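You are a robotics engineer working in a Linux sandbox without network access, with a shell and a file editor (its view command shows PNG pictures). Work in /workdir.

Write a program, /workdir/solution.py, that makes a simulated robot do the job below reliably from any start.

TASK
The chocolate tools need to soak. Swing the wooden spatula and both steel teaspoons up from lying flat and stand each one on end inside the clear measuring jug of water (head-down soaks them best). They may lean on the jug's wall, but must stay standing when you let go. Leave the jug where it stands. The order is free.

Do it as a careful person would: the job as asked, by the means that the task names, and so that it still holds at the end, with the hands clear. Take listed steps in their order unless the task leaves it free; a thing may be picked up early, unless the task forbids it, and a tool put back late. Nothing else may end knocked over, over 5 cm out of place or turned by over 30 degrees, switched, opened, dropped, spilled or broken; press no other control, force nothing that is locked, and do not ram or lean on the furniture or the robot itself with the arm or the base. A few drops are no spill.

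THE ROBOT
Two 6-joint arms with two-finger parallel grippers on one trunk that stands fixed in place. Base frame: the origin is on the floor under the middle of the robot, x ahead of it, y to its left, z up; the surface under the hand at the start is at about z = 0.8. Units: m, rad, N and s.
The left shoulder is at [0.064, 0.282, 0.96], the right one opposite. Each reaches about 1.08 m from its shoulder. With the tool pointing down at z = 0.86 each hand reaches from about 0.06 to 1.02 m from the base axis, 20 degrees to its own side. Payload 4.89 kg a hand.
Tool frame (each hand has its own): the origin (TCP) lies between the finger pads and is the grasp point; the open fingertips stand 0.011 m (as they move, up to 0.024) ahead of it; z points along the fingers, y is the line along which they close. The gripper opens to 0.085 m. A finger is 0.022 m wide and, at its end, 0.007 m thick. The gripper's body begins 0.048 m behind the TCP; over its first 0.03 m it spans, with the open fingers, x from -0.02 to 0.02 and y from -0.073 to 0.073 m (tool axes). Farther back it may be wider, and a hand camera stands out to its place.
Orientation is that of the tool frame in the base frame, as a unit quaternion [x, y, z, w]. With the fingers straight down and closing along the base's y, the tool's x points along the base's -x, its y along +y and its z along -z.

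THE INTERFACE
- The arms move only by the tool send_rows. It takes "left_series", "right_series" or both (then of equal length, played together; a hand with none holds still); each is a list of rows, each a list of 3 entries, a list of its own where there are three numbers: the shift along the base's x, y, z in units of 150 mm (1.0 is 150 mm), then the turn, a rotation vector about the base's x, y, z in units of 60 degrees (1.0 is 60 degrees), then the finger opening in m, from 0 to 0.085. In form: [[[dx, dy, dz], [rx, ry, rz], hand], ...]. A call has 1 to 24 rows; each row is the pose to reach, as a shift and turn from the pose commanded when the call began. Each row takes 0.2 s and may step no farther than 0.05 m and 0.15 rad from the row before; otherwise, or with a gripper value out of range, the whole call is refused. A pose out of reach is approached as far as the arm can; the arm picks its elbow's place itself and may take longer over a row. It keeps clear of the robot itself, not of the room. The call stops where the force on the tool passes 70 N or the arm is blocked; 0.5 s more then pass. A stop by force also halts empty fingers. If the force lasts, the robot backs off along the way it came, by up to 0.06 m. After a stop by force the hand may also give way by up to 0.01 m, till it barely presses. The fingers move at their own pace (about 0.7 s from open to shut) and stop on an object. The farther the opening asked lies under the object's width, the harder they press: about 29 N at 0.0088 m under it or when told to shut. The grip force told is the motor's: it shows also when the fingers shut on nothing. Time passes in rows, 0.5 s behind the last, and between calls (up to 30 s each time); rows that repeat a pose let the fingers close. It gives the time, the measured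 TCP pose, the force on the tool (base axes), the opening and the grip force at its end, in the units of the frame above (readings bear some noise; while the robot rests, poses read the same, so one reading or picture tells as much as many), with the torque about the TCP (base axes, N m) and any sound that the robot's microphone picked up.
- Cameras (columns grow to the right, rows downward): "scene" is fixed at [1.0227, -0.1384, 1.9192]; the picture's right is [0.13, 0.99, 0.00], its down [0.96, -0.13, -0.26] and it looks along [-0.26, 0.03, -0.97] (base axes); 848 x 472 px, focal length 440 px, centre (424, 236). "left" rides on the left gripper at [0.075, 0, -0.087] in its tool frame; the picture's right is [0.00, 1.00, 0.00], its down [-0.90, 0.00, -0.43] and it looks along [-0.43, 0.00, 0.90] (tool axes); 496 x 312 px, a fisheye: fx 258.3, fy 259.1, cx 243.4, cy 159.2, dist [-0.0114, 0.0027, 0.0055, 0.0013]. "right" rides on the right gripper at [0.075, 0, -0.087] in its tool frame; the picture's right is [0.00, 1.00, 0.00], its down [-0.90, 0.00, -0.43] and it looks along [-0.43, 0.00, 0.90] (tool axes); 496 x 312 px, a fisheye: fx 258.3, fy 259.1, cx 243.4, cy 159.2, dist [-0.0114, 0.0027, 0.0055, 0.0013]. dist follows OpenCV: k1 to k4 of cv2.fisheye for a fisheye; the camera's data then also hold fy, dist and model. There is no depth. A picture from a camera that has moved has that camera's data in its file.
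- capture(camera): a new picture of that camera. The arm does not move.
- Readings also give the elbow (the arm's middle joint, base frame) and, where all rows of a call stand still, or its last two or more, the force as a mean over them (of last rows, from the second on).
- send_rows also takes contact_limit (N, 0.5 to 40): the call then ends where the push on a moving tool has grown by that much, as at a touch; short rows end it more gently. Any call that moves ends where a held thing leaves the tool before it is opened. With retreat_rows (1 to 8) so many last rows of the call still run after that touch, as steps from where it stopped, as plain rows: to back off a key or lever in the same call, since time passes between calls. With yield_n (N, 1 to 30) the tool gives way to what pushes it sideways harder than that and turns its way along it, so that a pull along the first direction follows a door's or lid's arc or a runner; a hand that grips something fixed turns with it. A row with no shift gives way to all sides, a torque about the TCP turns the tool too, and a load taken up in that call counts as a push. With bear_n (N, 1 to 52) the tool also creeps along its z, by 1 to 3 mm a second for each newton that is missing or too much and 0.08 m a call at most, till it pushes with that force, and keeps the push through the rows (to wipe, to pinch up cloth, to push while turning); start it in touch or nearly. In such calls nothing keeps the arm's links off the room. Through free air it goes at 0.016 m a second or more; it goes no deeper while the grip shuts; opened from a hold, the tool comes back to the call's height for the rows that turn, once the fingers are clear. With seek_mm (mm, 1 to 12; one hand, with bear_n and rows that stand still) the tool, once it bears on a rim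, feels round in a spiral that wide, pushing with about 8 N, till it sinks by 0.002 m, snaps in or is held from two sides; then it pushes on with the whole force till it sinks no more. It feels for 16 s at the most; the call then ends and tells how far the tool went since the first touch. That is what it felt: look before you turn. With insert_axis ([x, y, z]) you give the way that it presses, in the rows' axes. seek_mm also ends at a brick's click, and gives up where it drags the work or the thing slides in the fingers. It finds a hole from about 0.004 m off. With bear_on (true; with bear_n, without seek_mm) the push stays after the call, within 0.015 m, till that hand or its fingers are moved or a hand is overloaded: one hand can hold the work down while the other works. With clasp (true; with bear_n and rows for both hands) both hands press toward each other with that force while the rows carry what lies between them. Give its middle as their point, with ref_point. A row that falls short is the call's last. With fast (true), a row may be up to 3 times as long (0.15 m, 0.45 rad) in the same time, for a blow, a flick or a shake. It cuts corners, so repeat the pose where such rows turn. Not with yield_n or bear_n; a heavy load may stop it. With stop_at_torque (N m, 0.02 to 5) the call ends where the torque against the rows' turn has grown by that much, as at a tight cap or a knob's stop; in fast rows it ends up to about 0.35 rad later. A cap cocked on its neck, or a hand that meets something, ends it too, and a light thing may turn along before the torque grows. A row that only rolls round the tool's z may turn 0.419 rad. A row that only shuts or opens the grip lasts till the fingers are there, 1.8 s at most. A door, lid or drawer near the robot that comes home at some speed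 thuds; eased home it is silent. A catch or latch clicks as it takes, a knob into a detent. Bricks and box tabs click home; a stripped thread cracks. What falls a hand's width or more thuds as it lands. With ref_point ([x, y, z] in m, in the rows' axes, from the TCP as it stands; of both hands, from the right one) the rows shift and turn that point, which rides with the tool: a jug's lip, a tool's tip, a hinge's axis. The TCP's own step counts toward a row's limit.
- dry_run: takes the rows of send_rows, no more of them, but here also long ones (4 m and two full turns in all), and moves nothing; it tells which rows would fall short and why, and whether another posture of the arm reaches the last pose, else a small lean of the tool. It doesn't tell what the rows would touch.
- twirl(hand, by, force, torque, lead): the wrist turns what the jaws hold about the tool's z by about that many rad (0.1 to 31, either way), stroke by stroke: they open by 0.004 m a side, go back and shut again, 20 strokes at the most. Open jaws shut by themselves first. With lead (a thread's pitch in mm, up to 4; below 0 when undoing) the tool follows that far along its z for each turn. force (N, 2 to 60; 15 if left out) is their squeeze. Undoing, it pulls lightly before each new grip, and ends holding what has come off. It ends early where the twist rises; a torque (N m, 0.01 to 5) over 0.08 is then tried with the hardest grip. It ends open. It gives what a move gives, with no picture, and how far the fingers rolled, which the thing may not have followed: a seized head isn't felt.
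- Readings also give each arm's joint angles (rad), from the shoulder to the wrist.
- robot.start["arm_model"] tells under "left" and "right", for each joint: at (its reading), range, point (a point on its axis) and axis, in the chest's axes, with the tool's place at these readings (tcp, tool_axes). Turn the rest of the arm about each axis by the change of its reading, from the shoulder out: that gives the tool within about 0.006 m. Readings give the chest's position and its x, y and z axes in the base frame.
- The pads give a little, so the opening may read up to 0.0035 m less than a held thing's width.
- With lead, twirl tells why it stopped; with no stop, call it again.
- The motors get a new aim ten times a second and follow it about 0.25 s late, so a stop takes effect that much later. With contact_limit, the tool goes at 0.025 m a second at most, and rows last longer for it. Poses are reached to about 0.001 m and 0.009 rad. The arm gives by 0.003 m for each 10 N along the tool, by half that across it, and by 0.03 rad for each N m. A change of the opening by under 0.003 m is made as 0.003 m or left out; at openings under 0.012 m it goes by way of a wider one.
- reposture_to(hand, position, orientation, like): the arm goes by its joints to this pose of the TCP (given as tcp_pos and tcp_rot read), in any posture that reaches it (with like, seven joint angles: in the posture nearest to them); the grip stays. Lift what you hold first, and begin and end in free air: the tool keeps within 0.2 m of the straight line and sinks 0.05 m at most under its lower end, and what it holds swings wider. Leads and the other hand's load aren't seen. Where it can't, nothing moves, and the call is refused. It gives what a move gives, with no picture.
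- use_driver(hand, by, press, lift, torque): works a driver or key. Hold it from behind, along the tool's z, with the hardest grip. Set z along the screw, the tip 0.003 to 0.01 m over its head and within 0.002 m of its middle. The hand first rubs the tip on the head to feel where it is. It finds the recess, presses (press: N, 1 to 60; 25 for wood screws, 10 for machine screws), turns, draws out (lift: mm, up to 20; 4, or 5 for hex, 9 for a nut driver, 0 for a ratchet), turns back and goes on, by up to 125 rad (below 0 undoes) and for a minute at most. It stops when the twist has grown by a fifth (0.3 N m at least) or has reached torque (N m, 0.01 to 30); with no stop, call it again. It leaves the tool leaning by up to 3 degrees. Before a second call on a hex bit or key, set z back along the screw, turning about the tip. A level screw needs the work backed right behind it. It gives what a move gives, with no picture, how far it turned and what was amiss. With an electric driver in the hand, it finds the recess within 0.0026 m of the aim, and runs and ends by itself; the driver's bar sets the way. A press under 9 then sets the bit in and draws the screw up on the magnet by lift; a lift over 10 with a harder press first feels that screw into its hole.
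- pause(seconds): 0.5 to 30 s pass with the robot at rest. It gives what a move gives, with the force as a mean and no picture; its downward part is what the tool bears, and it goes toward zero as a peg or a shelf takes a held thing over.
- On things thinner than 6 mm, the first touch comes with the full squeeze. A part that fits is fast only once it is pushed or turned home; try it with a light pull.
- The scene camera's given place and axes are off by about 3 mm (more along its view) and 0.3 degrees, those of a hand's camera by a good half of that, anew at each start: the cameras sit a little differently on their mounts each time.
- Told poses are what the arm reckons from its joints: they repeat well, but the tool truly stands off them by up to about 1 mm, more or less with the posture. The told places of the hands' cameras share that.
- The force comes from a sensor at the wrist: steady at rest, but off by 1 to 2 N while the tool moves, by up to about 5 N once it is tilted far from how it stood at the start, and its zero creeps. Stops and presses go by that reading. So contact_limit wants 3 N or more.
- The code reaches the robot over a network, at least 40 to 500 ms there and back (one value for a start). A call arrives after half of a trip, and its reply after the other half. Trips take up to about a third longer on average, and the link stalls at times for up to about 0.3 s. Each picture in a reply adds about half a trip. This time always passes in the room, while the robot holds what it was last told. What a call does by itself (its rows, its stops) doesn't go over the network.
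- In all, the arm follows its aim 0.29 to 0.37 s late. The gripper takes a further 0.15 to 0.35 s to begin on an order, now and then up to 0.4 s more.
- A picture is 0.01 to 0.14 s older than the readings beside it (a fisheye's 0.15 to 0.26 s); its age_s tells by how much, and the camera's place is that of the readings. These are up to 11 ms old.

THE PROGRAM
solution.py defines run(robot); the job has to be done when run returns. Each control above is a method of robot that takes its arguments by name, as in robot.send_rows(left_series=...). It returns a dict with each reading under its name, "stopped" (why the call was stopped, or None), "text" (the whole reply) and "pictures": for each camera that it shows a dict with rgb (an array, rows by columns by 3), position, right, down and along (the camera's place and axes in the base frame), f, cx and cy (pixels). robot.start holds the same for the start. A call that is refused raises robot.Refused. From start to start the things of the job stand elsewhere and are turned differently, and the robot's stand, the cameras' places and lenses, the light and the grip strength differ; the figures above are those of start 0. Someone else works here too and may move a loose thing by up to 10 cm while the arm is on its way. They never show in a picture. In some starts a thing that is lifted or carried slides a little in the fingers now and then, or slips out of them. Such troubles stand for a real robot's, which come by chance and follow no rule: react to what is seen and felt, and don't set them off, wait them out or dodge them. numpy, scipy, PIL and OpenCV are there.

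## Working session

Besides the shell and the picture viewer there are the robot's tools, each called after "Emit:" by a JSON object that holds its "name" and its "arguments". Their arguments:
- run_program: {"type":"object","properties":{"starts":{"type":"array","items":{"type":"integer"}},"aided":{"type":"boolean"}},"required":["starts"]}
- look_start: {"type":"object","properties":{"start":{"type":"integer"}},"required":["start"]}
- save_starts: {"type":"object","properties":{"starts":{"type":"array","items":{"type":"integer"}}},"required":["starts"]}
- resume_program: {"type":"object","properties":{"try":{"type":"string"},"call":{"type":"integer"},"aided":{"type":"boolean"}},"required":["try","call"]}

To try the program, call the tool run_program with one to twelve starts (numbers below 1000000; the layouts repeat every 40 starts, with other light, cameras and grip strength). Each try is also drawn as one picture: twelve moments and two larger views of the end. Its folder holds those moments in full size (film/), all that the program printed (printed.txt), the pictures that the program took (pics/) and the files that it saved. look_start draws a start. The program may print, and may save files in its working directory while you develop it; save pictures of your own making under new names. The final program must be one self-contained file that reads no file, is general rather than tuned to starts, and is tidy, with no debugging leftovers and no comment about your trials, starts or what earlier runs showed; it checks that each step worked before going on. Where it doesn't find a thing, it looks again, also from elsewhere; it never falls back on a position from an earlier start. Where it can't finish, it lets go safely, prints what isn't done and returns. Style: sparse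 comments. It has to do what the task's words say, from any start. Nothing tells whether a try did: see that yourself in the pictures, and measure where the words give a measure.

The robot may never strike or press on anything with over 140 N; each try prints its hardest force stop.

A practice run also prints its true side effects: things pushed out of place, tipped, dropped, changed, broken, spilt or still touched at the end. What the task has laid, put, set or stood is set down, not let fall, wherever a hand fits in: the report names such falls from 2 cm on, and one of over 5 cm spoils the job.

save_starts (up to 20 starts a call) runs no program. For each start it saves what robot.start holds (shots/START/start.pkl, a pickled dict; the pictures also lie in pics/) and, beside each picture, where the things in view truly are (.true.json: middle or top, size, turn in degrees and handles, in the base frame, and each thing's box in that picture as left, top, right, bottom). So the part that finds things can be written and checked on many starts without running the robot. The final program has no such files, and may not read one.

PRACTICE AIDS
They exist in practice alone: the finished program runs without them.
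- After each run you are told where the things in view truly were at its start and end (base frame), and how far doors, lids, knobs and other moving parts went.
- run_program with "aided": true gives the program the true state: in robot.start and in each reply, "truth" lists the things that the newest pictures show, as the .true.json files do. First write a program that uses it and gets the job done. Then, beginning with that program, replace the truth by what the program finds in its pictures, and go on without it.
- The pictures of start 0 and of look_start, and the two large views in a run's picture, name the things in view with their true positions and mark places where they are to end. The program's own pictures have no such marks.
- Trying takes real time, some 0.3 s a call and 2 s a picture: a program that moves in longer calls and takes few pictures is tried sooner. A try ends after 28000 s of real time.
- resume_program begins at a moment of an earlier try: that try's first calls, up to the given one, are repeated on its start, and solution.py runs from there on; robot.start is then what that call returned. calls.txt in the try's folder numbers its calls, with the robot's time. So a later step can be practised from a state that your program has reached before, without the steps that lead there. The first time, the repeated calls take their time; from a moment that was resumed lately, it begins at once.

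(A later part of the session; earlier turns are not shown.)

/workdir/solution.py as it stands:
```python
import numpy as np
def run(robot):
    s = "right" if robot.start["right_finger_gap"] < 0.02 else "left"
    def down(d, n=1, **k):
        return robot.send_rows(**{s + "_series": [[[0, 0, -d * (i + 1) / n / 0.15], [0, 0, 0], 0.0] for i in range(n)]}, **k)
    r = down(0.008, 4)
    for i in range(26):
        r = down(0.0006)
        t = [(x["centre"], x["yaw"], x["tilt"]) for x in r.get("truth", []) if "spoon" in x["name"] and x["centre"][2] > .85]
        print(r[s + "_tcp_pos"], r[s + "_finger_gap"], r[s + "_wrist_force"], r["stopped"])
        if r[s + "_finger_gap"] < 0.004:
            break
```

```bash
cd /workdir; ls dev dev/src; cat dev/build.sh; wc -l dev/src/*
```

```text
dev:
build.sh
cam.py
cand0.pkl
cand1.pkl
data.py
dbg.py
e1.py
e2.py
e3.py
e4.py
ed.py
evalplan.py
evalsee.py
feat.pkl
featview.py
fit_held.py
fit_lean.py
fit_lean2.py
h0.pkl
h1.pkl
held.pkl
held_data.py
inhand.py
kin.py
lib.py
m0.png
m12.png
m16.png
m4.png
m8.png
mont.py
o1
p1.txt
p1o.txt
p2.txt
p2o.txt
r0.pkl
r1.pkl
sheet.py
show.py
src
src_v1
src_v2
src_v3
src_v4
src_v5
src_v6
src_v7
story.py
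t1.py
t10.py
t11.py
t12.py
t13.py
t14.py
t15.py
t16.py
t17.py
t18.py
t19.py
t2.py
t20.py
t21.py
t22.py
t23.py
t24.py
t25.py
t26.py
t27.py
t28.py
t29.py
t3.py
t30.py
t31.py
t32.py
t33.py
t34.py
t35.py
t36.py
t37.py
t38.py
t38s.py
t39.py
t4.py
t40.py
t41.py
t42.py
t43.py
t44.py
t45.py
t5.py
t6.py
t7.py
t8.py
t9.py
tops.py
z.png
z2.png
zoom.py
zz_force.py
zz_force2.py

dev/src:
a_head.py
b_see.py
c_arm.py
d_plan.py
e_job.py
z_debug.py
#!/bin/bash
cd /workdir/dev
if [ "$1" = final ]; then cat src/[a-y]_*.py > ../solution.py; else cat src/[a-z]_*.py > ../solution.py; fi
python -m py_compile ../solution.py && wc -l ../solution.py
  148 dev/src/a_head.py
  280 dev/src/b_see.py
  203 dev/src/c_arm.py
  379 dev/src/d_plan.py
  364 dev/src/e_job.py
  122 dev/src/z_debug.py
 1496 total
```

```bash
cd /workdir/dev; cat src/a_head.py; cat src/e_job.py
```

```text
"""Stand the wooden spatula and both teaspoons head-down in the measuring jug.

Each tool is pinched by its handle with the hand leaning toward the head, swung upright and
lowered until it touches the jug's floor. A tool that cannot be pinched that way where it
lies is first laid on a bare spot nearer the robot, or dragged a little with a fingertip.
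"""
from collections import Counter
from contextlib import suppress
from dataclasses import dataclass
from functools import cache, partial
from itertools import chain, product

import cv2
import numpy as np
from scipy import ndimage
from scipy.spatial.transform import Rotation

UP = np.array([0.0, 0.0, 1.0])
TABLE = 0.8
COMPASS = np.radians(np.arange(0, 360, 3))

JUG_FLOOR, JUG_WATER, JUG_RIM = TABLE + 0.006, TABLE + 0.05, TABLE + 0.145
BASE_RADIUS, WATER_RADIUS, RIM_RADIUS = 0.047, 0.049, 0.0595


def heading(angle):
    angle = np.asarray(angle, float)
    return np.stack([np.cos(angle), np.sin(angle), np.zeros_like(angle)], -1)


def bearing(vector):
    return np.arctan2(vector[..., 1], vector[..., 0])


def dot(a, b):
    return (a * b).sum(-1)


def unit(vector):
    return vector / np.linalg.norm(vector, axis=-1, keepdims=True)


def wrap(angle):
    return (angle + np.pi) % (2 * np.pi) - np.pi


def grid(*axes):
    return np.array(list(product(*axes)), float)


def span(half, step):
    return np.arange(-round(half / step), round(half / step) + 1) * step


def level_axes(yaw):
    along = heading(yaw)
    return np.stack([along, np.cross(UP, along), np.broadcast_to(UP, along.shape)], -1)


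def carried(position, axes, points):
    """Points of a moving frame, for any number of its poses."""
    return np.asarray(position)[..., None, :] + points @ np.swapaxes(axes, -1, -2)


class Shape:
    """A flat-lying tool: half width and height along its axis, with the head toward +x."""

    def __init__(self, name, colour, trust, profile, parts):
        self.name, self.colour, self.trust, self.parts = name, colour, trust, parts
        self.stations, self.widths, self.heights = np.array(profile).T / 1000
        self.end = self.stations[-1]
        self.tip = np.array([self.end, 0, self.heights[-1]])
        along = np.linspace(-self.end, self.end, round(2 * self.end / 0.01) + 1)
        self.points = np.array([[u, side * self.width(u), self.height(u)] for u in along for side in (-1, 1)])

    def width(self, u):
        return np.interp(u, self.stations, self.widths)

    def height(self, u):
        return np.interp(u, self.stations, self.heights)

    @cache
    def outline(self, start=-1, stop=1):
        """Evenly spaced points round the tool's edge, the edge's direction at each, and points just outside."""
        side = np.column_stack([self.stations, self.widths])
        corners = np.vstack([side, side[::-1] * [1, -1], side[:1]])
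        way = np.concatenate([[0], np.cumsum(np.linalg.norm(np.diff(corners, axis=0), axis=1))])
        marks = np.linspace(0, way[-1], 160, endpoint=False)
        u, v = (np.interp(marks, way, c) for c in corners.T)
        angles = np.arctan2(np.roll(v, -1) - np.roll(v, 1), np.roll(u, -1) - np.roll(u, 1))
        keep = (u >= start) & (u < stop)
        points = np.column_stack([u, v, self.height(u)])[keep]
        return points, angles[keep], points + 0.016 * heading(angles[keep] + np.pi / 2)

    @cache
    def patch(self, start, stop, blur):
        """Points on and around a stretch of the tool, and how far the tool covers each."""
        reach = self.width(np.linspace(start, stop, 20)).max() + 0.008
        u, v = grid(np.linspace(start, stop, 28), np.linspace(-reach, reach, 19)).T
        inside = np.minimum(self.width(u) - np.abs(v), self.end - np.abs(u))
        return np.column_stack([u, v, self.height(u)]), np.clip(0.5 + inside / blur, 0, 1)


SPOON = Shape("teaspoon", "steel", 0.6,
              [(-70, 2, 2), (-66, 4.5, 2), (-55, 4.6, 1), (-45, 4.4, 2), (-30, 3.7, 4.5), (-10, 2.7, 9),
               (10, 2, 12), (22, 2.3, 13), (27, 8, 12), (35, 13, 11), (45, 14.5, 11), (57, 12.5, 11),
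               (66, 7, 11), (70, 1, 11)],
              [(-0.088, -0.035), (-0.035, 0.02), (0.018, 0.08)])
SPATULA = Shape("spatula", "red", 0.25,
                [(-148.5, 2, 7), (-143, 6.5, 7), (-135, 7.5, 7), (-125, 6.5, 7), (-115, 5, 6), (70, 5, 6),
                 (78, 7, 6), (100, 26, 6), (110, 28, 6), (143, 26, 6), (148.5, 15, 6)],
                [(-0.162, -0.06), (-0.06, 0.07), (0.07, 0.162)])
BESIDE_NECK = np.linspace((-0.035, 0.012, 0.004), (0.012, 0.01, 0.012), 14)
FACE_DOWN = Rotation.from_euler("Y", 0.07).as_matrix() * [1, 1, -1]


@dataclass
class Lying:
    shape: Shape
    position: np.ndarray
    yaw: float
    score: float = 1.0

    @property
    def points(self):
        return carried(self.position, level_axes(self.yaw), self.shape.points)

    def covers(self, places, margin):
        x, y, _ = np.moveaxis((places - self.position) @ level_axes(self.yaw), -1, 0)
        return (np.abs(x) < self.shape.end + margin) & (np.abs(y) < self.shape.width(x) + margin)


@dataclass
class Standing:
    shape: Shape
    side: float
    seen: bool


@dataclass
class Jug:
    position: np.ndarray
    yaw: float
    score: float = 1.0


def apart(a, b):
    return np.linalg.norm(a.position - b.position)


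# ---------------------------------------------------------------- the job

LIKELY = {SPOON: 0.55, SPATULA: 0.43}
SURE = {SPOON: 0.47, SPATULA: 0.42}
WIDEST_GAP = {SPOON: 0.0105, SPATULA: 0.016}
JUG_SURE, STANDS_SURE = 0.22, 0.35
ROLLED_GAP = 0.0042
NEAR, REACH = 1.0, 1.19
SWEEP = grid((0.75, 0.92), (-0.3, 0.0, 0.3), (TABLE,))
NOTHING = np.empty((0, 3))


class Job:
    def __init__(self, robot):
        self.robot, self.readings = robot, dict(robot.start)
        self.troubles = (Interrupted, robot.Refused)
        self.arms = [Arm(robot, side, self.readings) for side in ("left", "right")]
        self.standing, self.misses, self.vain_searches = [], [], []
        self.room = self.jug_in_scene = self.taken = None
        self.rolls = 0

    @property
    def todo(self):
        done = Counter(tool.shape for tool in self.standing if tool.seen)
        return list((Counter([SPOON, SPOON, SPATULA]) - done).elements())

    def view(self, camera, low, high, cell):
        self.readings.update(self.robot.pause(seconds=0.5))
        picture = self.robot.capture(camera=camera)["pictures"][camera]
        hidden = np.any([silhouette(picture, *arm.balls()) for arm in self.arms], 0)
        return TopView({**picture, "hidden": hidden}, low, high, cell)

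    def close_view(self, arm, middle, half):
        return self.view(arm.side, middle - half, middle + half, 0.001)

    def nearest(self, place):
        return min(self.arms, key=lambda arm: np.linalg.norm(arm.base - place))

    def go(self, arm, position, axes, held=NOTHING):
        for other in self.arms:
            if other is not arm:
                self.park(other)
        goal = arm.solve(position, axes)
        if not np.isfinite(strain(goal)):
            raise Interrupted(f"the {arm.side} hand cannot reach {position.round(2)}")
        opening = 0.0 if len(held) else WIDE
        arm.follow(self.room.route(arm, goal, np.vstack([hand_points(opening, 0.02), held])), opening)

    def park(self, arm):
        if np.abs(arm.joints - arm.home).max() > 0.1 and not arm.holds:
            arm.follow(self.room.route(arm, arm.home, hand_points(WIDE, 0.02)), WIDE)

    def overlook(self, place, half):
        """A view of a stretch of the table from a hand's camera high above it."""
        arm = self.nearest(place)
        inward, back = bearing(arm.base - place), np.array([0.13, 0.2, 0.27, 0.34])
        position, axes = place + back[:, None] * heading(inward) + 0.34 * UP, tool_axes(inward, 0.26 - 2 * back)
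        best = np.argmin(strain(arm.solve(position, axes)) + back)
        self.go(arm, position[best], axes[best])
        return self.close_view(arm, place, half)

    def sweep(self):
        """Views of the whole table, from other places at each search so that the fingers hide other parts."""
        for place in SWEEP + 0.06 * heading(2 * len(self.vain_searches)):
            with suppress(Interrupted):
                yield self.overlook(place, 0.3)

    def find_jug(self, scene):
        """Settle where the jug stands, unless the scene camera shows it unmoved."""
        in_scene = scene.find_jug()
        if self.jug_in_scene and apart(in_scene, self.jug_in_scene) < 0.005:
            return
        self.room = Room(scene, in_scene, self.standing)
        for guess in chain([in_scene], (view.find_jug() for view in self.sweep())):
            if guess.score > JUG_SURE:
                self.room, arm = Room(scene, guess, self.standing), self.nearest(guess.position)
                with suppress(Interrupted):
                    self.look_at_jug(arm, bearing(arm.base - guess.position))
                    self.jug_in_scene = in_scene
                    return
        raise Interrupted("the jug is nowhere to be seen")

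    def look_at_jug(self, arm, yaw, held=NOTHING):
        """Bring the jug's place up to date from above; gives the view."""
        for rank in (0, 2, 4, 0):
            poses, jug = self.room.lookouts(arm, yaw, held), self.room.jug
            if not poses:
                break
            self.go(arm, *poses[rank % len(poses)], held)
            view = self.close_view(arm, jug.position, 0.22)
            seen = view.find_jug()
            if seen.score > JUG_SURE + 0.5 * apart(seen, jug):
                self.room.jug = Jug(seen.position, jug.yaw)
                if apart(seen, jug) < 0.025:
                    return view
        self.jug_in_scene = None
        raise Interrupted("the jug is not where it seemed")

    def candidates(self, view, shape, known):
        """What may be a tool that still lies on the table and is no part of a known one; the likeliest first."""
        def merit(tool):
            misses = sum(apart(tool, miss) < 0.03 for miss in self.misses)
            return tool.score + 0.03 * self.vain_searches.count(shape) - 0.12 * misses

        found = [tool for tool in view.find_tools(shape)
                 if merit(tool) > LIKELY[shape] and not view.behind(self.room.jug, tool.position, 0.055)
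                 and not any(other.covers(tool.points, 0.015).mean() > 0.8 for other in known)
                 and np.hypot(*(tool.points - self.nearest(tool.position).base).T[:2]).min() < REACH]
        return sorted(found, key=merit, reverse=True)[:self.todo.count(shape)]

    def survey(self):
        """The tool to take next: the teaspoons come first, as the spatula would stand in the hand's way."""
        scene = self.view("scene", (0.36, -0.7), (1.3, 0.75), 0.002)
        self.find_jug(scene)
        known = []
        for shape in reversed(dict.fromkeys(self.todo)):
            known += self.candidates(scene, shape, known)
        shape = min(self.todo, key=lambda shape: self.vain_searches.count(shape) + (shape is SPATULA))
        likely = [tool for tool in known if tool.shape is shape]
        for found in chain([likely], (self.candidates(view, shape, known) for view in self.sweep())):
            if found:
                others = [tool for tool in known if tool is not found[0]]
                self.room = Room(scene, self.room.jug, self.standing, [found[0], *others])
                return found[0]
        self.vain_searches.append(shape)
        self.misses.clear()
        if self.taken and self.taken[0].shape is shape:
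            self.recount(shape)
        raise Interrupted(f"no {shape.name} in sight on the table")

    def spot_again(self, view, tool):
        """The tool as a close view shows it; elsewhere than it was, and most of all on another, it must match well."""
        def merit(seen):
            moved = np.clip(apart(seen, tool) / 0.03 - 0.5, 0, 1)
            overlap = max((other.covers(seen.points, 0.02).mean() for other in self.room.others), default=0)
            return seen.score - moved * (0.1 + 0.2 * overlap)

        best = max(view.find_tools(tool.shape), key=merit)
        return best if merit(best) > SURE[tool.shape] else None

    def hover_over(self, tool, finals, patience):
        """Bring a hand over a tool; gives the pick, the tool as seen from there, and where to move it first."""
        for _ in range(5):
            pick, spot = self.room.plan(self.arms, tool, finals, patience)
            if pick is None:
                break
            position, axes = pick.pose(tool)
            self.go(pick.arm, position + pick.grip.hover(axes), axes)
            half = tool.shape.end + 0.13
            seen = self.spot_again(self.close_view(pick.arm, tool.position, half), tool)
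            if seen and self.still_fits(pick, tool, seen):
                return pick, seen, spot
            if not seen:
                pick.arm.failures[pick.grip] += 1
                seen = self.spot_again(self.overlook(tool.position, half), tool)
            if not seen:
                break
            tool = seen
        self.misses.append(tool)
        raise Interrupted(f"no {tool.shape.name} to take hold of at {tool.position.round(2)}")

    def still_fits(self, pick, planned, seen):
        cost = self.room.reach_down(pick.arm, pick.grip, seen.position[None], np.array([seen.yaw]), pick.skew)[0]
        return apart(planned, seen) < 0.025 and abs(wrap(planned.yaw - seen.yaw)) < 0.2 and cost < pick.cost + 1

    def drag(self, pick, tool, spot):
        arm, shift = pick.arm, spot.position - tool.position
        position, axes = pick.pose(tool)
        position = position - 0.004 * unit(shift)
        arm.failures[pick.grip.station, pick.grip.beside] += 1
        arm.move(position + 0.05 * UP, axes, 0.0)
        arm.move(position + 0.03 * UP)
        if arm.feel(position - 0.006 * UP, 0.002):
            arm.feel(arm.position + 1.2 * shift, 0.004, 15)
        arm.move(arm.position + 0.04 * UP)

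    def pick_up(self, pick, tool):
        arm, grip = pick.arm, pick.grip
        position, axes = pick.pose(tool)
        arm.move(position + 0.05 * UP, axes, grip.opening(pick.skew))
        touch = position + (fingertip(0.01) - fingertip(arm.opening)) * axes[:, 2]
        arm.move(touch + 0.025 * UP, axes)
        on_table = arm.feel(touch - 0.008 * UP, 0.002) and arm.position[2] < touch[2] + 0.004
        if on_table:
            arm.move(arm.position + 0.0005 * UP)
            arm.pinch()
            if arm.gap > WIDEST_GAP[tool.shape]:
                arm.grip(max(0.034, arm.gap + 0.01))
                self.misses.append(tool)
        self.taken = grip, position, axes
        if not arm.holds:
            arm.failures[grip] += 1
            raise Interrupted(f"missed the {tool.shape.name}" if on_table else "the fingers did not meet the table")
        arm.move(arm.position + 0.03 * UP, step=0.012)
        arm.move(position + 0.1 * UP, step=0.025)
        if not arm.holds:
            raise Interrupted(f"lost the {tool.shape.name}")

    def lay_down(self, arm, grip, position, axes):
        self.go(arm, position + grip.hover(axes), axes, grip.held())
        arm.move(position + 0.03 * UP)
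        self.set_down(arm, position - 0.006 * UP)

    def set_down(self, arm, lowest):
        arm.feel(lowest, 0.002)
        arm.move(arm.position + 0.001 * UP)
        arm.grip(0.034)
        arm.move(arm.position + 0.04 * UP)

    def check_hold(self, arm, shape):
        """A teaspoon that has rolled onto its faces between the pads would topple when let go."""
        if not arm.holds:
            raise Interrupted(f"lost the {shape.name}")
        if arm.gap < ROLLED_GAP and self.rolls < 12:
            self.rolls += 1
            raise Interrupted(f"the {shape.name} has rolled in the fingers")

    def put_in(self, arm, taken):
        grip, blocked = taken, []
        for _ in range(4):
            self.check_hold(arm, grip.shape)
            stand = self.room.stand(arm, grip, blocked)
            if stand:
                yaw = stand.side + np.pi * (stand.axes[:, 0] @ heading(stand.side) < 0)
                picture = self.look_at_jug(arm, yaw, grip.held()).picture
                self.check_hold(arm, grip.shape)
                grip = taken.as_seen(picture, arm.position, arm.axes)
                stand = self.room.stand(arm, grip, blocked)
            if not stand:
                break
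            self.go(arm, stand.position + ABOVE_JUG, stand.axes, grip.held())
            self.check_hold(arm, grip.shape)
            if self.lower(arm, stand):
                self.check_hold(arm, grip.shape)
                return self.let_go(arm, stand)
            blocked.append(stand)
            arm.move(stand.position + ABOVE_JUG, step=0.015)
        raise Interrupted(f"the {grip.shape.name} does not get down to the jug's floor")

    def lower(self, arm, stand):
        """Lower the held tool; gives whether it now rests on the floor with the jug's water round it."""
        if arm.feel(stand.position + 0.016 * UP, 0.02) or not arm.feel(stand.position - 0.018 * UP, 0.0013, 3):
            return False
        place = self.room.jug.position
        return arm.position[2] < stand.position[2] + 0.013 and self.close_view(arm, place, 0.2).shows_water(place)

    def let_go(self, arm, stand):
        arm.move(arm.position + 0.0005 * UP)
        arm.grip(0.016 if stand.shape is SPOON else 0.045)
        self.standing.append(Standing(stand.shape, stand.side, seen=False))
        arm.move(arm.position + stand.retreat, step=0.015)
        if stand.shape is SPOON:
            arm.move(arm.position + 0.06 * UP)
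            view = self.look_at_jug(arm, stand.side + np.pi)
        else:
            view = self.close_view(arm, self.room.jug.position, 0.3)
        if not self.confirm(view, stand.shape, stand.side + span(0.4, 0.02)):
            self.recount(stand.shape)

    def confirm(self, view, shape, sides):
        """Gives whether the view shows one more tool standing in the jug on one of these sides, and notes it."""
        for other in self.standing:
            sides = sides[np.abs(wrap(sides - other.side)) >= 0.6 * other.seen]
        side, match = view.find_standing(shape, self.room.jug, sides) if len(sides) else (0, 0)
        if match > STANDS_SURE:
            self.standing[:] = [other for other in self.standing if other.seen or other.shape is not shape]
            self.standing.append(Standing(shape, side, seen=True))
        return match > STANDS_SURE

    def recount(self, shape):
        """Look across the jug from all round for a tool that is not accounted for."""
        self.clear_hands()
        arm = self.nearest(self.room.jug.position)
        for turn in (0, 1.6, -1.6, np.pi):
            view = self.look_at_jug(arm, bearing(arm.base - self.room.jug.position) + turn)
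            if self.confirm(view, shape, bearing(self.room.jug.position - view.camera) + span(1.0, 0.02)):
                return

    def take(self, tool, finals):
        """Work toward holding a tool in one of the final grips; gives the pick once it is held so."""
        for patience in (0.9, 2.0, 4.0, 8.0):
            pick, tool, spot = self.hover_over(tool, finals, patience)
            if isinstance(pick.grip, Hook):
                self.drag(pick, tool, spot)
                break
            self.pick_up(pick, tool)
            if spot is None:
                return pick
            self.lay_down(pick.arm, pick.grip, *pick.grip.pose(spot.position, level_axes(spot.yaw)))
            tool = spot
        return None

    def rake_in(self, far):
        """Draw a teaspoon that no fingertip reaches nearer with the spatula."""
        room, rakes = self.room, {}
        tools = sorted(room.others, key=lambda tool: tool.shape is SPOON)
        spoon = self.spot_again(self.overlook(far.position, 0.2), far)
        if spoon and spoon.score > LIKELY[SPOON] and tools and tools[0].shape is SPATULA:
            rakes = {(arm, grip): room.rake(arm, grip, spoon) for arm, grip in product(self.arms, raking_grips())}
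        finals = [(arm, grip, rake.cost) for (arm, grip), rake in rakes.items() if rake]
        if not finals:
            self.misses.append(far)
            raise Interrupted(f"no teaspoon within reach at {far.position.round(2)}")
        self.room = Room(room.view, room.jug, self.standing, [*tools, spoon])
        if pick := self.take(tools[0], finals):
            arm, rake = pick.arm, rakes[pick.arm, pick.grip]
            self.go(arm, rake.position + ABOVE_TABLE, rake.axes, pick.grip.held())
            self.misses.append(far)
            arm.feel(rake.position, 0.005)
            arm.feel(arm.position + rake.stroke, 0.005, 8)

    def stand_next(self):
        tool = self.survey()
        finals = self.room.finals(self.arms, tool.shape)
        far = tool.shape is SPOON and np.linalg.norm(tool.position - self.nearest(tool.position).base) > NEAR
        if far and self.room.plan(self.arms, tool, finals, 8.0)[0] is None:
            self.rake_in(tool)
        elif pick := self.take(tool, finals):
            self.put_in(pick.arm, pick.grip)

    def withdraw(self, arm):
        """Rise clear of the table and the jug, lay a tool that is still held back where it was, and park."""
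        if arm.opening == 0 and not arm.holds:
            arm.grip(0.016)
        points = np.vstack([hand_points(arm.opening, 0.02), self.taken[0].held() if arm.holds else NOTHING])
        points = carried(arm.position, arm.axes, points)
        near_jug = np.linalg.norm((points - self.room.jug.position)[:, :2], axis=1) < RIM_RADIUS
        rise = (np.where(near_jug, JUG_RIM, CLUTTER_TOP) + 0.02 - points[:, 2]).max()
        if rise > 0:
            arm.line(arm.position + rise * UP, step=0.015)
        if arm.holds:
            self.lay_down(arm, *self.taken)
        self.park(arm)

    def clear_hands(self):
        for arm, tries_left in product(self.arms, (2, 1, 0)):
            try:
                self.withdraw(arm)
            except self.troubles as trouble:
                print("Backing off:", trouble)
                with suppress(*self.troubles):
                    if arm.holds and not tries_left:
                        self.set_down(arm, np.array([*arm.position[:2], TABLE]))
                    arm.line(arm.position + 0.05 * UP, step=0.02)

    def run(self):
        for _ in range(60):
            try:
                self.stand_next()
            except self.troubles as trouble:
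                print("Trying again:", trouble)
            self.clear_hands()
            if not self.todo or len(self.vain_searches) == 4:
                break
        if self.todo:
            print("Not seen standing in the jug:", ", ".join(shape.name for shape in self.todo))
        else:
            print("The spatula and both teaspoons stand in the jug.")


def run(robot):
    Job(robot).run()
```

```bash
cd /workdir/dev; cat src/c_arm.py; cat src/d_plan.py | head -200
```

```text
# ---------------------------------------------------------------- the arms

UPPER_ARM, FOREARM, WRIST_OFFSET, WRIST_LINK, TOOL_LENGTH = 0.425, 0.392, 0.134, 0.1, 0.2422
# Joint ranges that keep an arm off itself and the other arm, and away from singular postures.
JOINT_LOW, JOINT_HIGH = np.array([(-1.8, 1.0), (-1.5, 1.9), (0.16, 2.4), (0.6, 3.8), (0.4, 2.4), (-3.02, 3.02)]).T
PAD_HALF = 0.011
WIDE = 0.085
CAMERA_PLACE, CAMERA_PITCH = np.array([0.075, 0, -0.087]), 0.445


class Interrupted(Exception):
    """A step did not go as planned."""


def tool_axes(yaw, tilt):
    """Fingers down with the camera toward yaw, then leaning toward yaw by tilt."""
    yaw, tilt = np.broadcast_arrays(yaw, tilt)
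    sin, cos = np.sin(tilt)[..., None], np.cos(tilt)[..., None]
    x, z = cos * heading(yaw) + sin * UP, sin * heading(yaw) - cos * UP
    return np.stack([x, np.cross(z, x), z], -1)


def fingertip(opening):
    """How far the fingertips stand ahead of the TCP."""
    return np.sqrt(0.0575 ** 2 - (opening / 2 - 0.0057) ** 2) - 0.033


def leeway(joints):
    """The least angle by which a posture lies within the joint ranges."""
    folded = joints[..., 4] + 0.25 * joints[..., 3]
    return np.minimum(np.minimum(joints - JOINT_LOW, JOINT_HIGH - joints).min(-1), 3.1 - folded)


def strain(joints):
    """A cost that grows toward the ends of the joint ranges and a stretched elbow; infinite past them."""
    room = leeway(joints)
    return np.where(room > 0, 2 * np.maximum(0, 0.15 - room) + 2 * np.maximum(0, 0.55 - joints[..., 2]), np.inf)


@cache
def hand_points(opening, step):
    """Points along the outer edges of the fingers, their links and the camera, in tool axes."""
    gap, tip = opening / 2, fingertip(opening)
    edges = [[(x, gap + 0.0075, tip), (x, gap + 0.012, tip - 0.008), (x, gap + 0.013, tip - 0.037)]
             for x in (-PAD_HALF, PAD_HALF)]
    edges += [[(x, gap + 0.028, tip - 0.044), (x, 0.063 + gap / 4, -0.068), (x, 0.042, -0.095)]
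              for x in (-0.0135, 0.0135)]
    edges += [[(x, gap + 0.012, tip - 0.04), (x, 0.02, -0.08)] for x in (-0.0195, 0.0195)]
    edges += [[(-0.056, 0.018, -0.083), (-0.056, 0.018, -0.12)],
              [(0.062, 0.016, -0.095), (0.087, 0.016, -0.082), (0.103, 0.016, -0.105)]]
    points = np.vstack([np.linspace(a, b, int(np.linalg.norm(np.subtract(a, b)) / step) + 2)
                        for edge in edges for a, b in zip(edge, edge[1:])])
    points = np.unique(points.round(5), axis=0)
    return np.vstack([points, points * [1, -1, 1]])


class Arm:
    LINK_RADIUS = 0.048

    def __init__(self, robot, side, readings):
        self.robot, self.side, self.readings = robot, side, readings
        self.sign = 1 if side == "left" else -1
        self.base = np.add(robot.start["chest position"], robot.start["arm_model"][side]["point"][0])
        self.opening = WIDE
        self.failures = Counter()
        self.home = self.solve(self.base + 0.46 * heading(self.sign * 0.4) + 0.22 * UP,
                               tool_axes(np.pi + self.sign * 0.7, 0.0))

    @property
    def position(self):
        return np.array(self.readings[self.side + "_tcp_pos"])

    @property
    def axes(self):
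        return Rotation.from_quat(self.readings[self.side + "_tcp_rot"]).as_matrix()

    @property
    def gap(self):
        return self.readings[self.side + "_finger_gap"]

    @property
    def holds(self):
        return self.opening == 0 and self.gap > 0.001

    @property
    def joints(self):
        joints = self.solve(self.position, self.axes)
        return joints if np.isfinite(joints).all() else np.delete(self.readings[self.side + "_joint angles"], 2)

    def solve(self, position, axes):
        """Joint angles in the elbow-up posture; NaN out of reach."""
        x, z = axes[..., 0], axes[..., 2]
        wrist = position - TOOL_LENGTH * z - self.base
        with np.errstate(invalid="ignore", divide="ignore"):
            pan = bearing(wrist) + self.sign * np.arcsin(WRIST_OFFSET / np.hypot(wrist[..., 0], wrist[..., 1]))
            out, across = heading(pan), heading(pan + np.pi / 2)
            link = unit(np.cross(z, across))
            far, high = dot(wrist - WRIST_LINK * link, out), (wrist - WRIST_LINK * link)[..., 2]
            elbow = np.arccos((far ** 2 + high ** 2 - UPPER_ARM ** 2 - FOREARM ** 2) / (2 * UPPER_ARM * FOREARM))
            shoulder = np.arctan2(far, high) - np.arctan2(FOREARM * np.sin(elbow), UPPER_ARM + FOREARM * np.cos(elbow))
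            return np.stack([-self.sign * pan, shoulder, elbow,
                             shoulder + elbow + np.arctan2(link[..., 2], dot(link, out)),
                             np.arccos(-self.sign * dot(z, across)),
                             self.sign * np.arctan2(dot(np.cross(link, x), z), -dot(link, x))], -1)

    def posture(self, joints):
        """The TCP's position and axes, and points along the links from the elbow to the palm."""
        pan, shoulder, elbow, pitch, yaw, roll = np.moveaxis(joints[..., None], -2, 0)
        out, across = heading(-self.sign * pan[..., 0]), heading(np.pi / 2 - self.sign * pan[..., 0])
        bend = self.base + UPPER_ARM * (np.sin(shoulder) * out + np.cos(shoulder) * UP)
        first = bend + FOREARM * (np.sin(shoulder + elbow) * out + np.cos(shoulder + elbow) * UP)
        second = first - self.sign * WRIST_OFFSET * across
        link = np.cos(pitch - shoulder - elbow) * out + np.sin(pitch - shoulder - elbow) * UP
        third = second + WRIST_LINK * link
        z = np.sin(yaw) * np.cross(across, link) - self.sign * np.cos(yaw) * across
        x = self.sign * np.sin(roll) * np.cross(z, link) - np.cos(roll) * link
        stretches = ((bend, first, 15), (first + self.sign * 0.015 * across, second, 6),
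                     (second - 0.02 * link, third, 5), (third - 0.02 * z, third + 0.125 * z, 6))
        links = np.concatenate([np.linspace(a, b, n, axis=-2) for a, b, n in stretches], -2)
        return third + TOOL_LENGTH * z, np.stack([x, np.cross(z, x), z], -1), links

    def balls(self):
        """Centres and radii of balls that cover the arm as it stands."""
        gap, tip = self.gap / 2, fingertip(min(self.gap, WIDE))
        finger = np.vstack([np.linspace([0, gap + 0.005, tip - 0.005, 0.013], [0, gap + 0.007, tip - 0.035, 0.014], 7),
                            np.linspace([0, gap + 0.013, tip - 0.043, 0.018], [0, 0.04 + gap / 4, -0.07, 0.018], 6)])
        hand = np.vstack([finger, finger * [1, -1, 1, 1], [0, 0, -0.08, 0.045], [0.08, 0, -0.1, 0.035]])
        links = self.posture(self.joints)[2]
        return (np.vstack([carried(self.position, self.axes, hand[:, :3]), links]),
                np.concatenate([hand[:, 3], np.full(len(links), 0.06)]))

    def paths(self, goal):
        """Paths of joint angles to a goal, ever more arched: first with the TCP on a straight course, then swinging."""
        start, share = self.joints, np.linspace(0, 1, 81)[:, None]
        here, there = self.posture(np.array([start, goal]))[0]
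        for straight, arch, ramp in product((True, False), (0, 0.08, 0.16, 0.25, 0.4, 0.6), (0.35, 0.12)):
            rise = arch * (1 - np.clip(1 - np.minimum(share, 1 - share) / ramp, 0, 1) ** 2)
            along = share if ramp > 0.2 else np.clip((share - 0.06) / 0.88, 0, 1)
            path = start + along * (goal - start) - rise * [0, 1, 0, 1, 0, 0]
            if straight:
                path = self.solve(here + along * (there - here) + 0.6 * rise * UP, self.posture(path)[1])
            if leeway(path).min() > min(leeway(start), 0) - 0.02 and np.abs(np.diff(path, axis=0)).max() < 0.15:
                yield path

    def send(self, positions, axes, opening=None, **options):
        """Play poses as rows; gives the reason of a stop, or None."""
        self.opening = self.opening if opening is None else opening
        for first in range(0, len(positions), 24):
            shifts = (np.array(positions[first:first + 24]) - self.position) / 0.15
            turns = Rotation.from_matrix(np.array(axes[first:first + 24]) @ self.axes.T).as_rotvec() / (np.pi / 3)
            rows = [[shift.tolist(), turn.tolist(), float(self.opening)] for shift, turn in zip(shifts, turns)]
            series = {self.side + "_series": rows}
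            if len(rows) > 1 and "fall short" in self.robot.dry_run(**series)["text"]:
                raise Interrupted(f"the way of the {self.side} hand is out of reach")
            self.readings.update(self.robot.send_rows(**series, **options))
            if self.readings["stopped"]:
                return self.readings["stopped"]
        return None

    def arrive(self, stop, position):
        if stop or np.linalg.norm(self.position - position) > 0.01:
            raise Interrupted(f"the {self.side} hand did not arrive ({stop or 'out of reach'})")

    def line(self, position, axes=None, opening=None, step=0.03, **options):
        start, turned = self.position, self.axes
        turn = np.zeros(3) if axes is None else Rotation.from_matrix(axes @ turned.T).as_rotvec()
        count = int(max(np.linalg.norm(position - start) / step, np.linalg.norm(turn) / 0.1)) + 1
        shares = np.arange(1, count + 1)[:, None] / count
        return self.send(start + shares * (position - start), Rotation.from_rotvec(shares * turn).as_matrix() @ turned,
                         opening, **options)

    def move(self, position, axes=None, opening=None, step=0.03):
        self.arrive(self.line(position, axes, opening, step), position)

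    def feel(self, position, step, force=4):
        """Move slowly toward a place; gives whether something was touched on the way."""
        stop = self.line(position, step=step, contact_limit=force)
        if stop and "force on the tool changed" not in stop:
            raise Interrupted(f"the {self.side} hand was stopped ({stop})")
        return bool(stop)

    def grip(self, opening):
        self.send([self.position], [self.axes], opening)

    def pinch(self):
        """Shut the fingers, drawing back as their tips move out."""
        while self.opening > 0.036:
            opening = self.opening - 0.008
            self.move(self.position - (fingertip(opening) - fingertip(self.opening)) * self.axes[:, 2], opening=opening)
        self.grip(0.0)

    def follow(self, path, opening=None):
        """Go along a dense path of joint angles, easing in and out."""
        positions, axes, _ = self.posture(path)
        turns = Rotation.from_matrix(axes[1:] @ np.swapaxes(axes[:-1], 1, 2)).magnitude()
        way = np.cumsum([0, *np.maximum(np.linalg.norm(np.diff(positions, axis=0), axis=1) / 0.04, turns / 0.115)])
        paces = np.ones(int(way[-1]) + 2)
        paces[[0, -1]] = 0.5
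        marks = np.cumsum(paces) * way[-1] / paces.sum()
        positions, axes, _ = self.posture(np.column_stack([np.interp(marks, way, joint) for joint in path.T]))
        self.arrive(self.send(positions, axes, opening), positions[-1])


# ---------------------------------------------------------------- planning

CLUTTER_TOP = TABLE + 0.065
DRAG, DRAG_FEE = 0.05, 1.6
ABOVE_JUG, ABOVE_TABLE = (JUG_RIM - JUG_FLOOR + 0.03) * UP, 0.1 * UP


@dataclass(eq=False)
class Grip:
    """The TCP's pose in the frame of a lying tool, with the lowest fingertip edge on the table at a station."""
    shape: Shape
    station: float
    tilt: float
    reverse: bool = False
    cost: float = 0.0

    def __post_init__(self):
        self.axes = tool_axes(np.pi * self.reverse, self.tilt)
        self.edge = np.array([-PAD_HALF * np.sign(self.tilt), 0, fingertip(0.01)])
        self.position = np.array([self.station, 0, 0]) - self.axes @ self.edge

    def held(self):
        return (self.shape.points - self.position) @ self.axes

    def pose(self, position, axes, skew=0.0):
        """The TCP's pose for a pose of the tool, turned by skew about the pinch."""
        turned = axes @ level_axes(skew) @ self.axes
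        return position + self.station * axes[..., 0] - turned @ self.edge, turned

    def as_seen(self, picture, position, axes):
        """The grip as the hand's camera shows it, with the TCP at this pose."""
        turned = axes @ self.axes.T
        picture = seen_from(picture, position - turned @ self.position, turned)
        view = TopView(picture, (self.station, -0.07), (1.7 * self.shape.end, 0.07), 0.001)
        slide, pivot = view.find_slip(self.shape, self.station)
        return Grip(self.shape, self.station - slide, self.tilt + pivot)

    def hover(self, axes):
        """The shift from the pinch to a place from which the hand's camera sees the tool."""
        height = 0.1 if self.shape is SPOON else 0.14
        camera = self.position + self.axes @ CAMERA_PLACE + height * UP
        ahead = camera[0] * (1 if self.reverse else -1)
        near, far = camera[2] * np.tan(self.tilt - CAMERA_PITCH + np.array([-0.22, 0.22]))
        return height * UP + (ahead - np.clip(ahead, near, far)) * np.cross(UP, axes[..., 1])

    def opening(self, skew):
        """The opening that lets both fingers pass the tool."""
        position, axes = self.pose(np.zeros(3), np.eye(3), skew)
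        x, y, z = ((self.shape.points - position) @ axes).T
        between = (np.abs(x) < PAD_HALF + 0.006) & (z < self.edge[2] + 0.006) & (z > -0.03)
        return max(0.03 if self.shape is SPOON else 0.044, round(2 * np.abs(y[between]).max() + 0.016, 3))

    def price(self, skew):
        return self.cost + 1.2 * skew ** 2 + 0.2 * abs(skew)


@dataclass(eq=False)
class Hook(Grip):
    """Shut fingertips set down in a teaspoon's bowl or beside a handle, to drag the tool."""
    beside: float = 0.0

    def pose(self, position, axes, skew=0.0):
        return super().pose(position + self.beside * axes[..., 1], axes, skew)

    def opening(self, skew):
        return 0.0

    def price(self, skew):
        return self.cost


@cache
def final_grips(shape):
    """Grips from which a tool can be stood in the jug: the hand leans toward the head."""
    if shape is SPOON:
        return [Grip(shape, -0.033, np.radians(tilt)) for tilt in (51, 56)]
    return [Grip(shape, -0.035, np.radians(tilt), cost=(50 - tilt) / 60) for tilt in (30, 40, 50)]


@cache
def moving_grips(shape):
    """Grips for laying a tool down elsewhere, the cheapest near its balance point."""
    stations = (0.003, -0.012, -0.03, -0.042, -0.054) if shape is SPOON else (0.03, -0.02, -0.08)
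    grips = []
    for station, tilt, reverse in product(stations, (-40, -32, -25, -15, 0, 15, 25, 32, 40, 48, 56), (False, True)):
        head_side = (tilt > 0) != reverse
        if shape is SPOON and station > 0 and (tilt == 0 or head_side and abs(tilt) < 35):
            station -= 0.006
        flimsy = 50 * max(0, -0.03 - station) if shape is SPOON else 0
        cost = abs(tilt) / 150 + 6 * abs(station - stations[0]) + flimsy
        grips.append(Grip(shape, station, np.radians(tilt), reverse, cost))
    return grips


@cache
def raking_grips():
    """Grips that let the spatula reach far ahead of the hand."""
    return [Grip(SPATULA, station, np.radians(tilt), cost=-10 * station)
            for station, tilt in product((-0.04, -0.065, -0.09), (48, 56))]


@cache
def hooks(shape):
    places = list(product((0.005, -0.025) if shape is SPOON else (0.03, -0.06), (-0.024, 0.024)))
    return [Hook(shape, station, np.radians(tilt), cost=tilt / 150 + 20 * abs(beside), beside=beside)
            for (station, beside), tilt in product(places + [(0.046, 0.0)] * (shape is SPOON), (15, 35, 48, 56))]


@dataclass
class Pick:
    arm: Arm
    grip: Grip
    skew: float
    cost: float

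    def pose(self, tool):
        return self.grip.pose(tool.position, level_axes(tool.yaw), self.skew)


@dataclass
class Stand:
    """A pose of the TCP that stands the held tool on the jug's floor, leaning toward a side, and the way out."""
    shape: Shape
    side: float
    position: np.ndarray
    axes: np.ndarray
    retreat: np.ndarray
    cost: float


@dataclass
class Rake:
    """A pose of the TCP that bears the held spatula's edge on the table beyond a teaspoon, and the stroke."""
    position: np.ndarray
    axes: np.ndarray
    stroke: np.ndarray
    cost: float


def box_distance(*gaps):
    """Distance from a box, given the gaps along its axes; negative inside."""
    return np.sqrt(sum(np.maximum(gap, 0) ** 2 for gap in gaps)) + np.minimum(np.max(gaps, 0), 0)


class Room:
    """What the arms have to keep clear of while they go for the first of the tools, and the choices that follow."""

    def __init__(self, view, jug, standing, tools=()):
        self.view, self.jug, self.standing, self.others = view, jug, standing, tools[1:]
        self.front = view.front_edge(jug.position[0])
        known = (view.places[..., 0] < self.front + 0.01) | view.behind(jug, view.places, 0.075)
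        flat = self.footprint(tools, 0.016)
        specks = view.clutter() & ~known & ~flat
        cores = self.way_to(~ndimage.binary_fill_holes(self.way_to(specks) < 0.011)) > 0.026
        self.to_solid = np.minimum(self.way_to(cores) - 0.018, self.way_to(~view.seen & ~known) + 0.01)
        self.to_speck = self.way_to(specks | self.footprint(self.others, 0.005))
        self.to_anything = np.minimum(self.to_solid, self.way_to(specks | flat))

    def footprint(self, tools, margin):
        return np.any([tool.covers(self.view.places, margin) for tool in tools], 0)

    def way_to(self, mask):
        return ndimage.distance_transform_edt(~mask) * self.view.cell

    def lookup(self, values, points):
        cells = np.nan_to_num((points[..., :2] - self.view.low) / self.view.cell).round().astype(int)
        return values[np.clip(cells[..., 0], 0, len(values) - 1), np.clip(cells[..., 1], 0, values.shape[1] - 1)]

    def jug_distance(self, points, hollow=False):
        """Distance from the jug and from a spatula that stands in it."""
        x, y, z = np.moveaxis((points - self.jug.position) @ level_axes(self.jug.yaw), -1, 0)
        z = z + TABLE
        out = np.hypot(x, y) - np.interp(z, [TABLE, JUG_RIM], [BASE_RADIUS, RIM_RADIUS])
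        parts = [box_distance(np.abs(out + 0.001) - 0.0015 if hollow else out, z - JUG_RIM),
                 box_distance(np.abs(x - 0.08) - 0.022, np.abs(y) - 0.013, z - JUG_RIM + 0.005),
                 box_distance(np.abs(x + 0.066) - 0.007, np.abs(y) - 0.02, np.abs(z - JUG_RIM + 0.015) - 0.015)]
        for other in self.standing:
            if other.shape is SPATULA:
                handle = (0.053 + 0.25 * (z - JUG_RIM))[..., None] * heading(other.side - self.jug.yaw)
                off = np.hypot(x - handle[..., 0], y - handle[..., 1]) - 0.008 - 0.2 * np.maximum(z - JUG_RIM, 0)
                parts.append(box_distance(off, z - TABLE - 0.305))
        return np.min(parts, 0)

    def clearance(self, arm, joints, hand, hollow=False):
        """Least distance of the links and of the hand's points from the jug, and the undersides of both."""
        position, axes, links = arm.posture(joints)
        points = carried(position, axes, hand)
        return (self.jug_distance(links).min(-1) - arm.LINK_RADIUS, self.jug_distance(points, hollow).min(-1),
                links - arm.LINK_RADIUS * UP, points)

    def risk(self, points, radius):
        """The cost of bringing these points down over clutter."""
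        solid = np.clip(1 + (radius - self.lookup(self.to_solid, points)) / 0.012, 0, 1)
        speck = np.clip(1 + (radius - self.lookup(self.to_speck, points)) / 0.012, 0, 1)
        depth = CLUTTER_TOP - points[..., 2]
        return (2.0 * solid * np.clip(depth / 0.03, 0, 1) + 0.3 * speck * np.clip(depth / 0.02 - 2, 0, 1)).max(-1)

    def crowding(self, arm, joints, hand):
```

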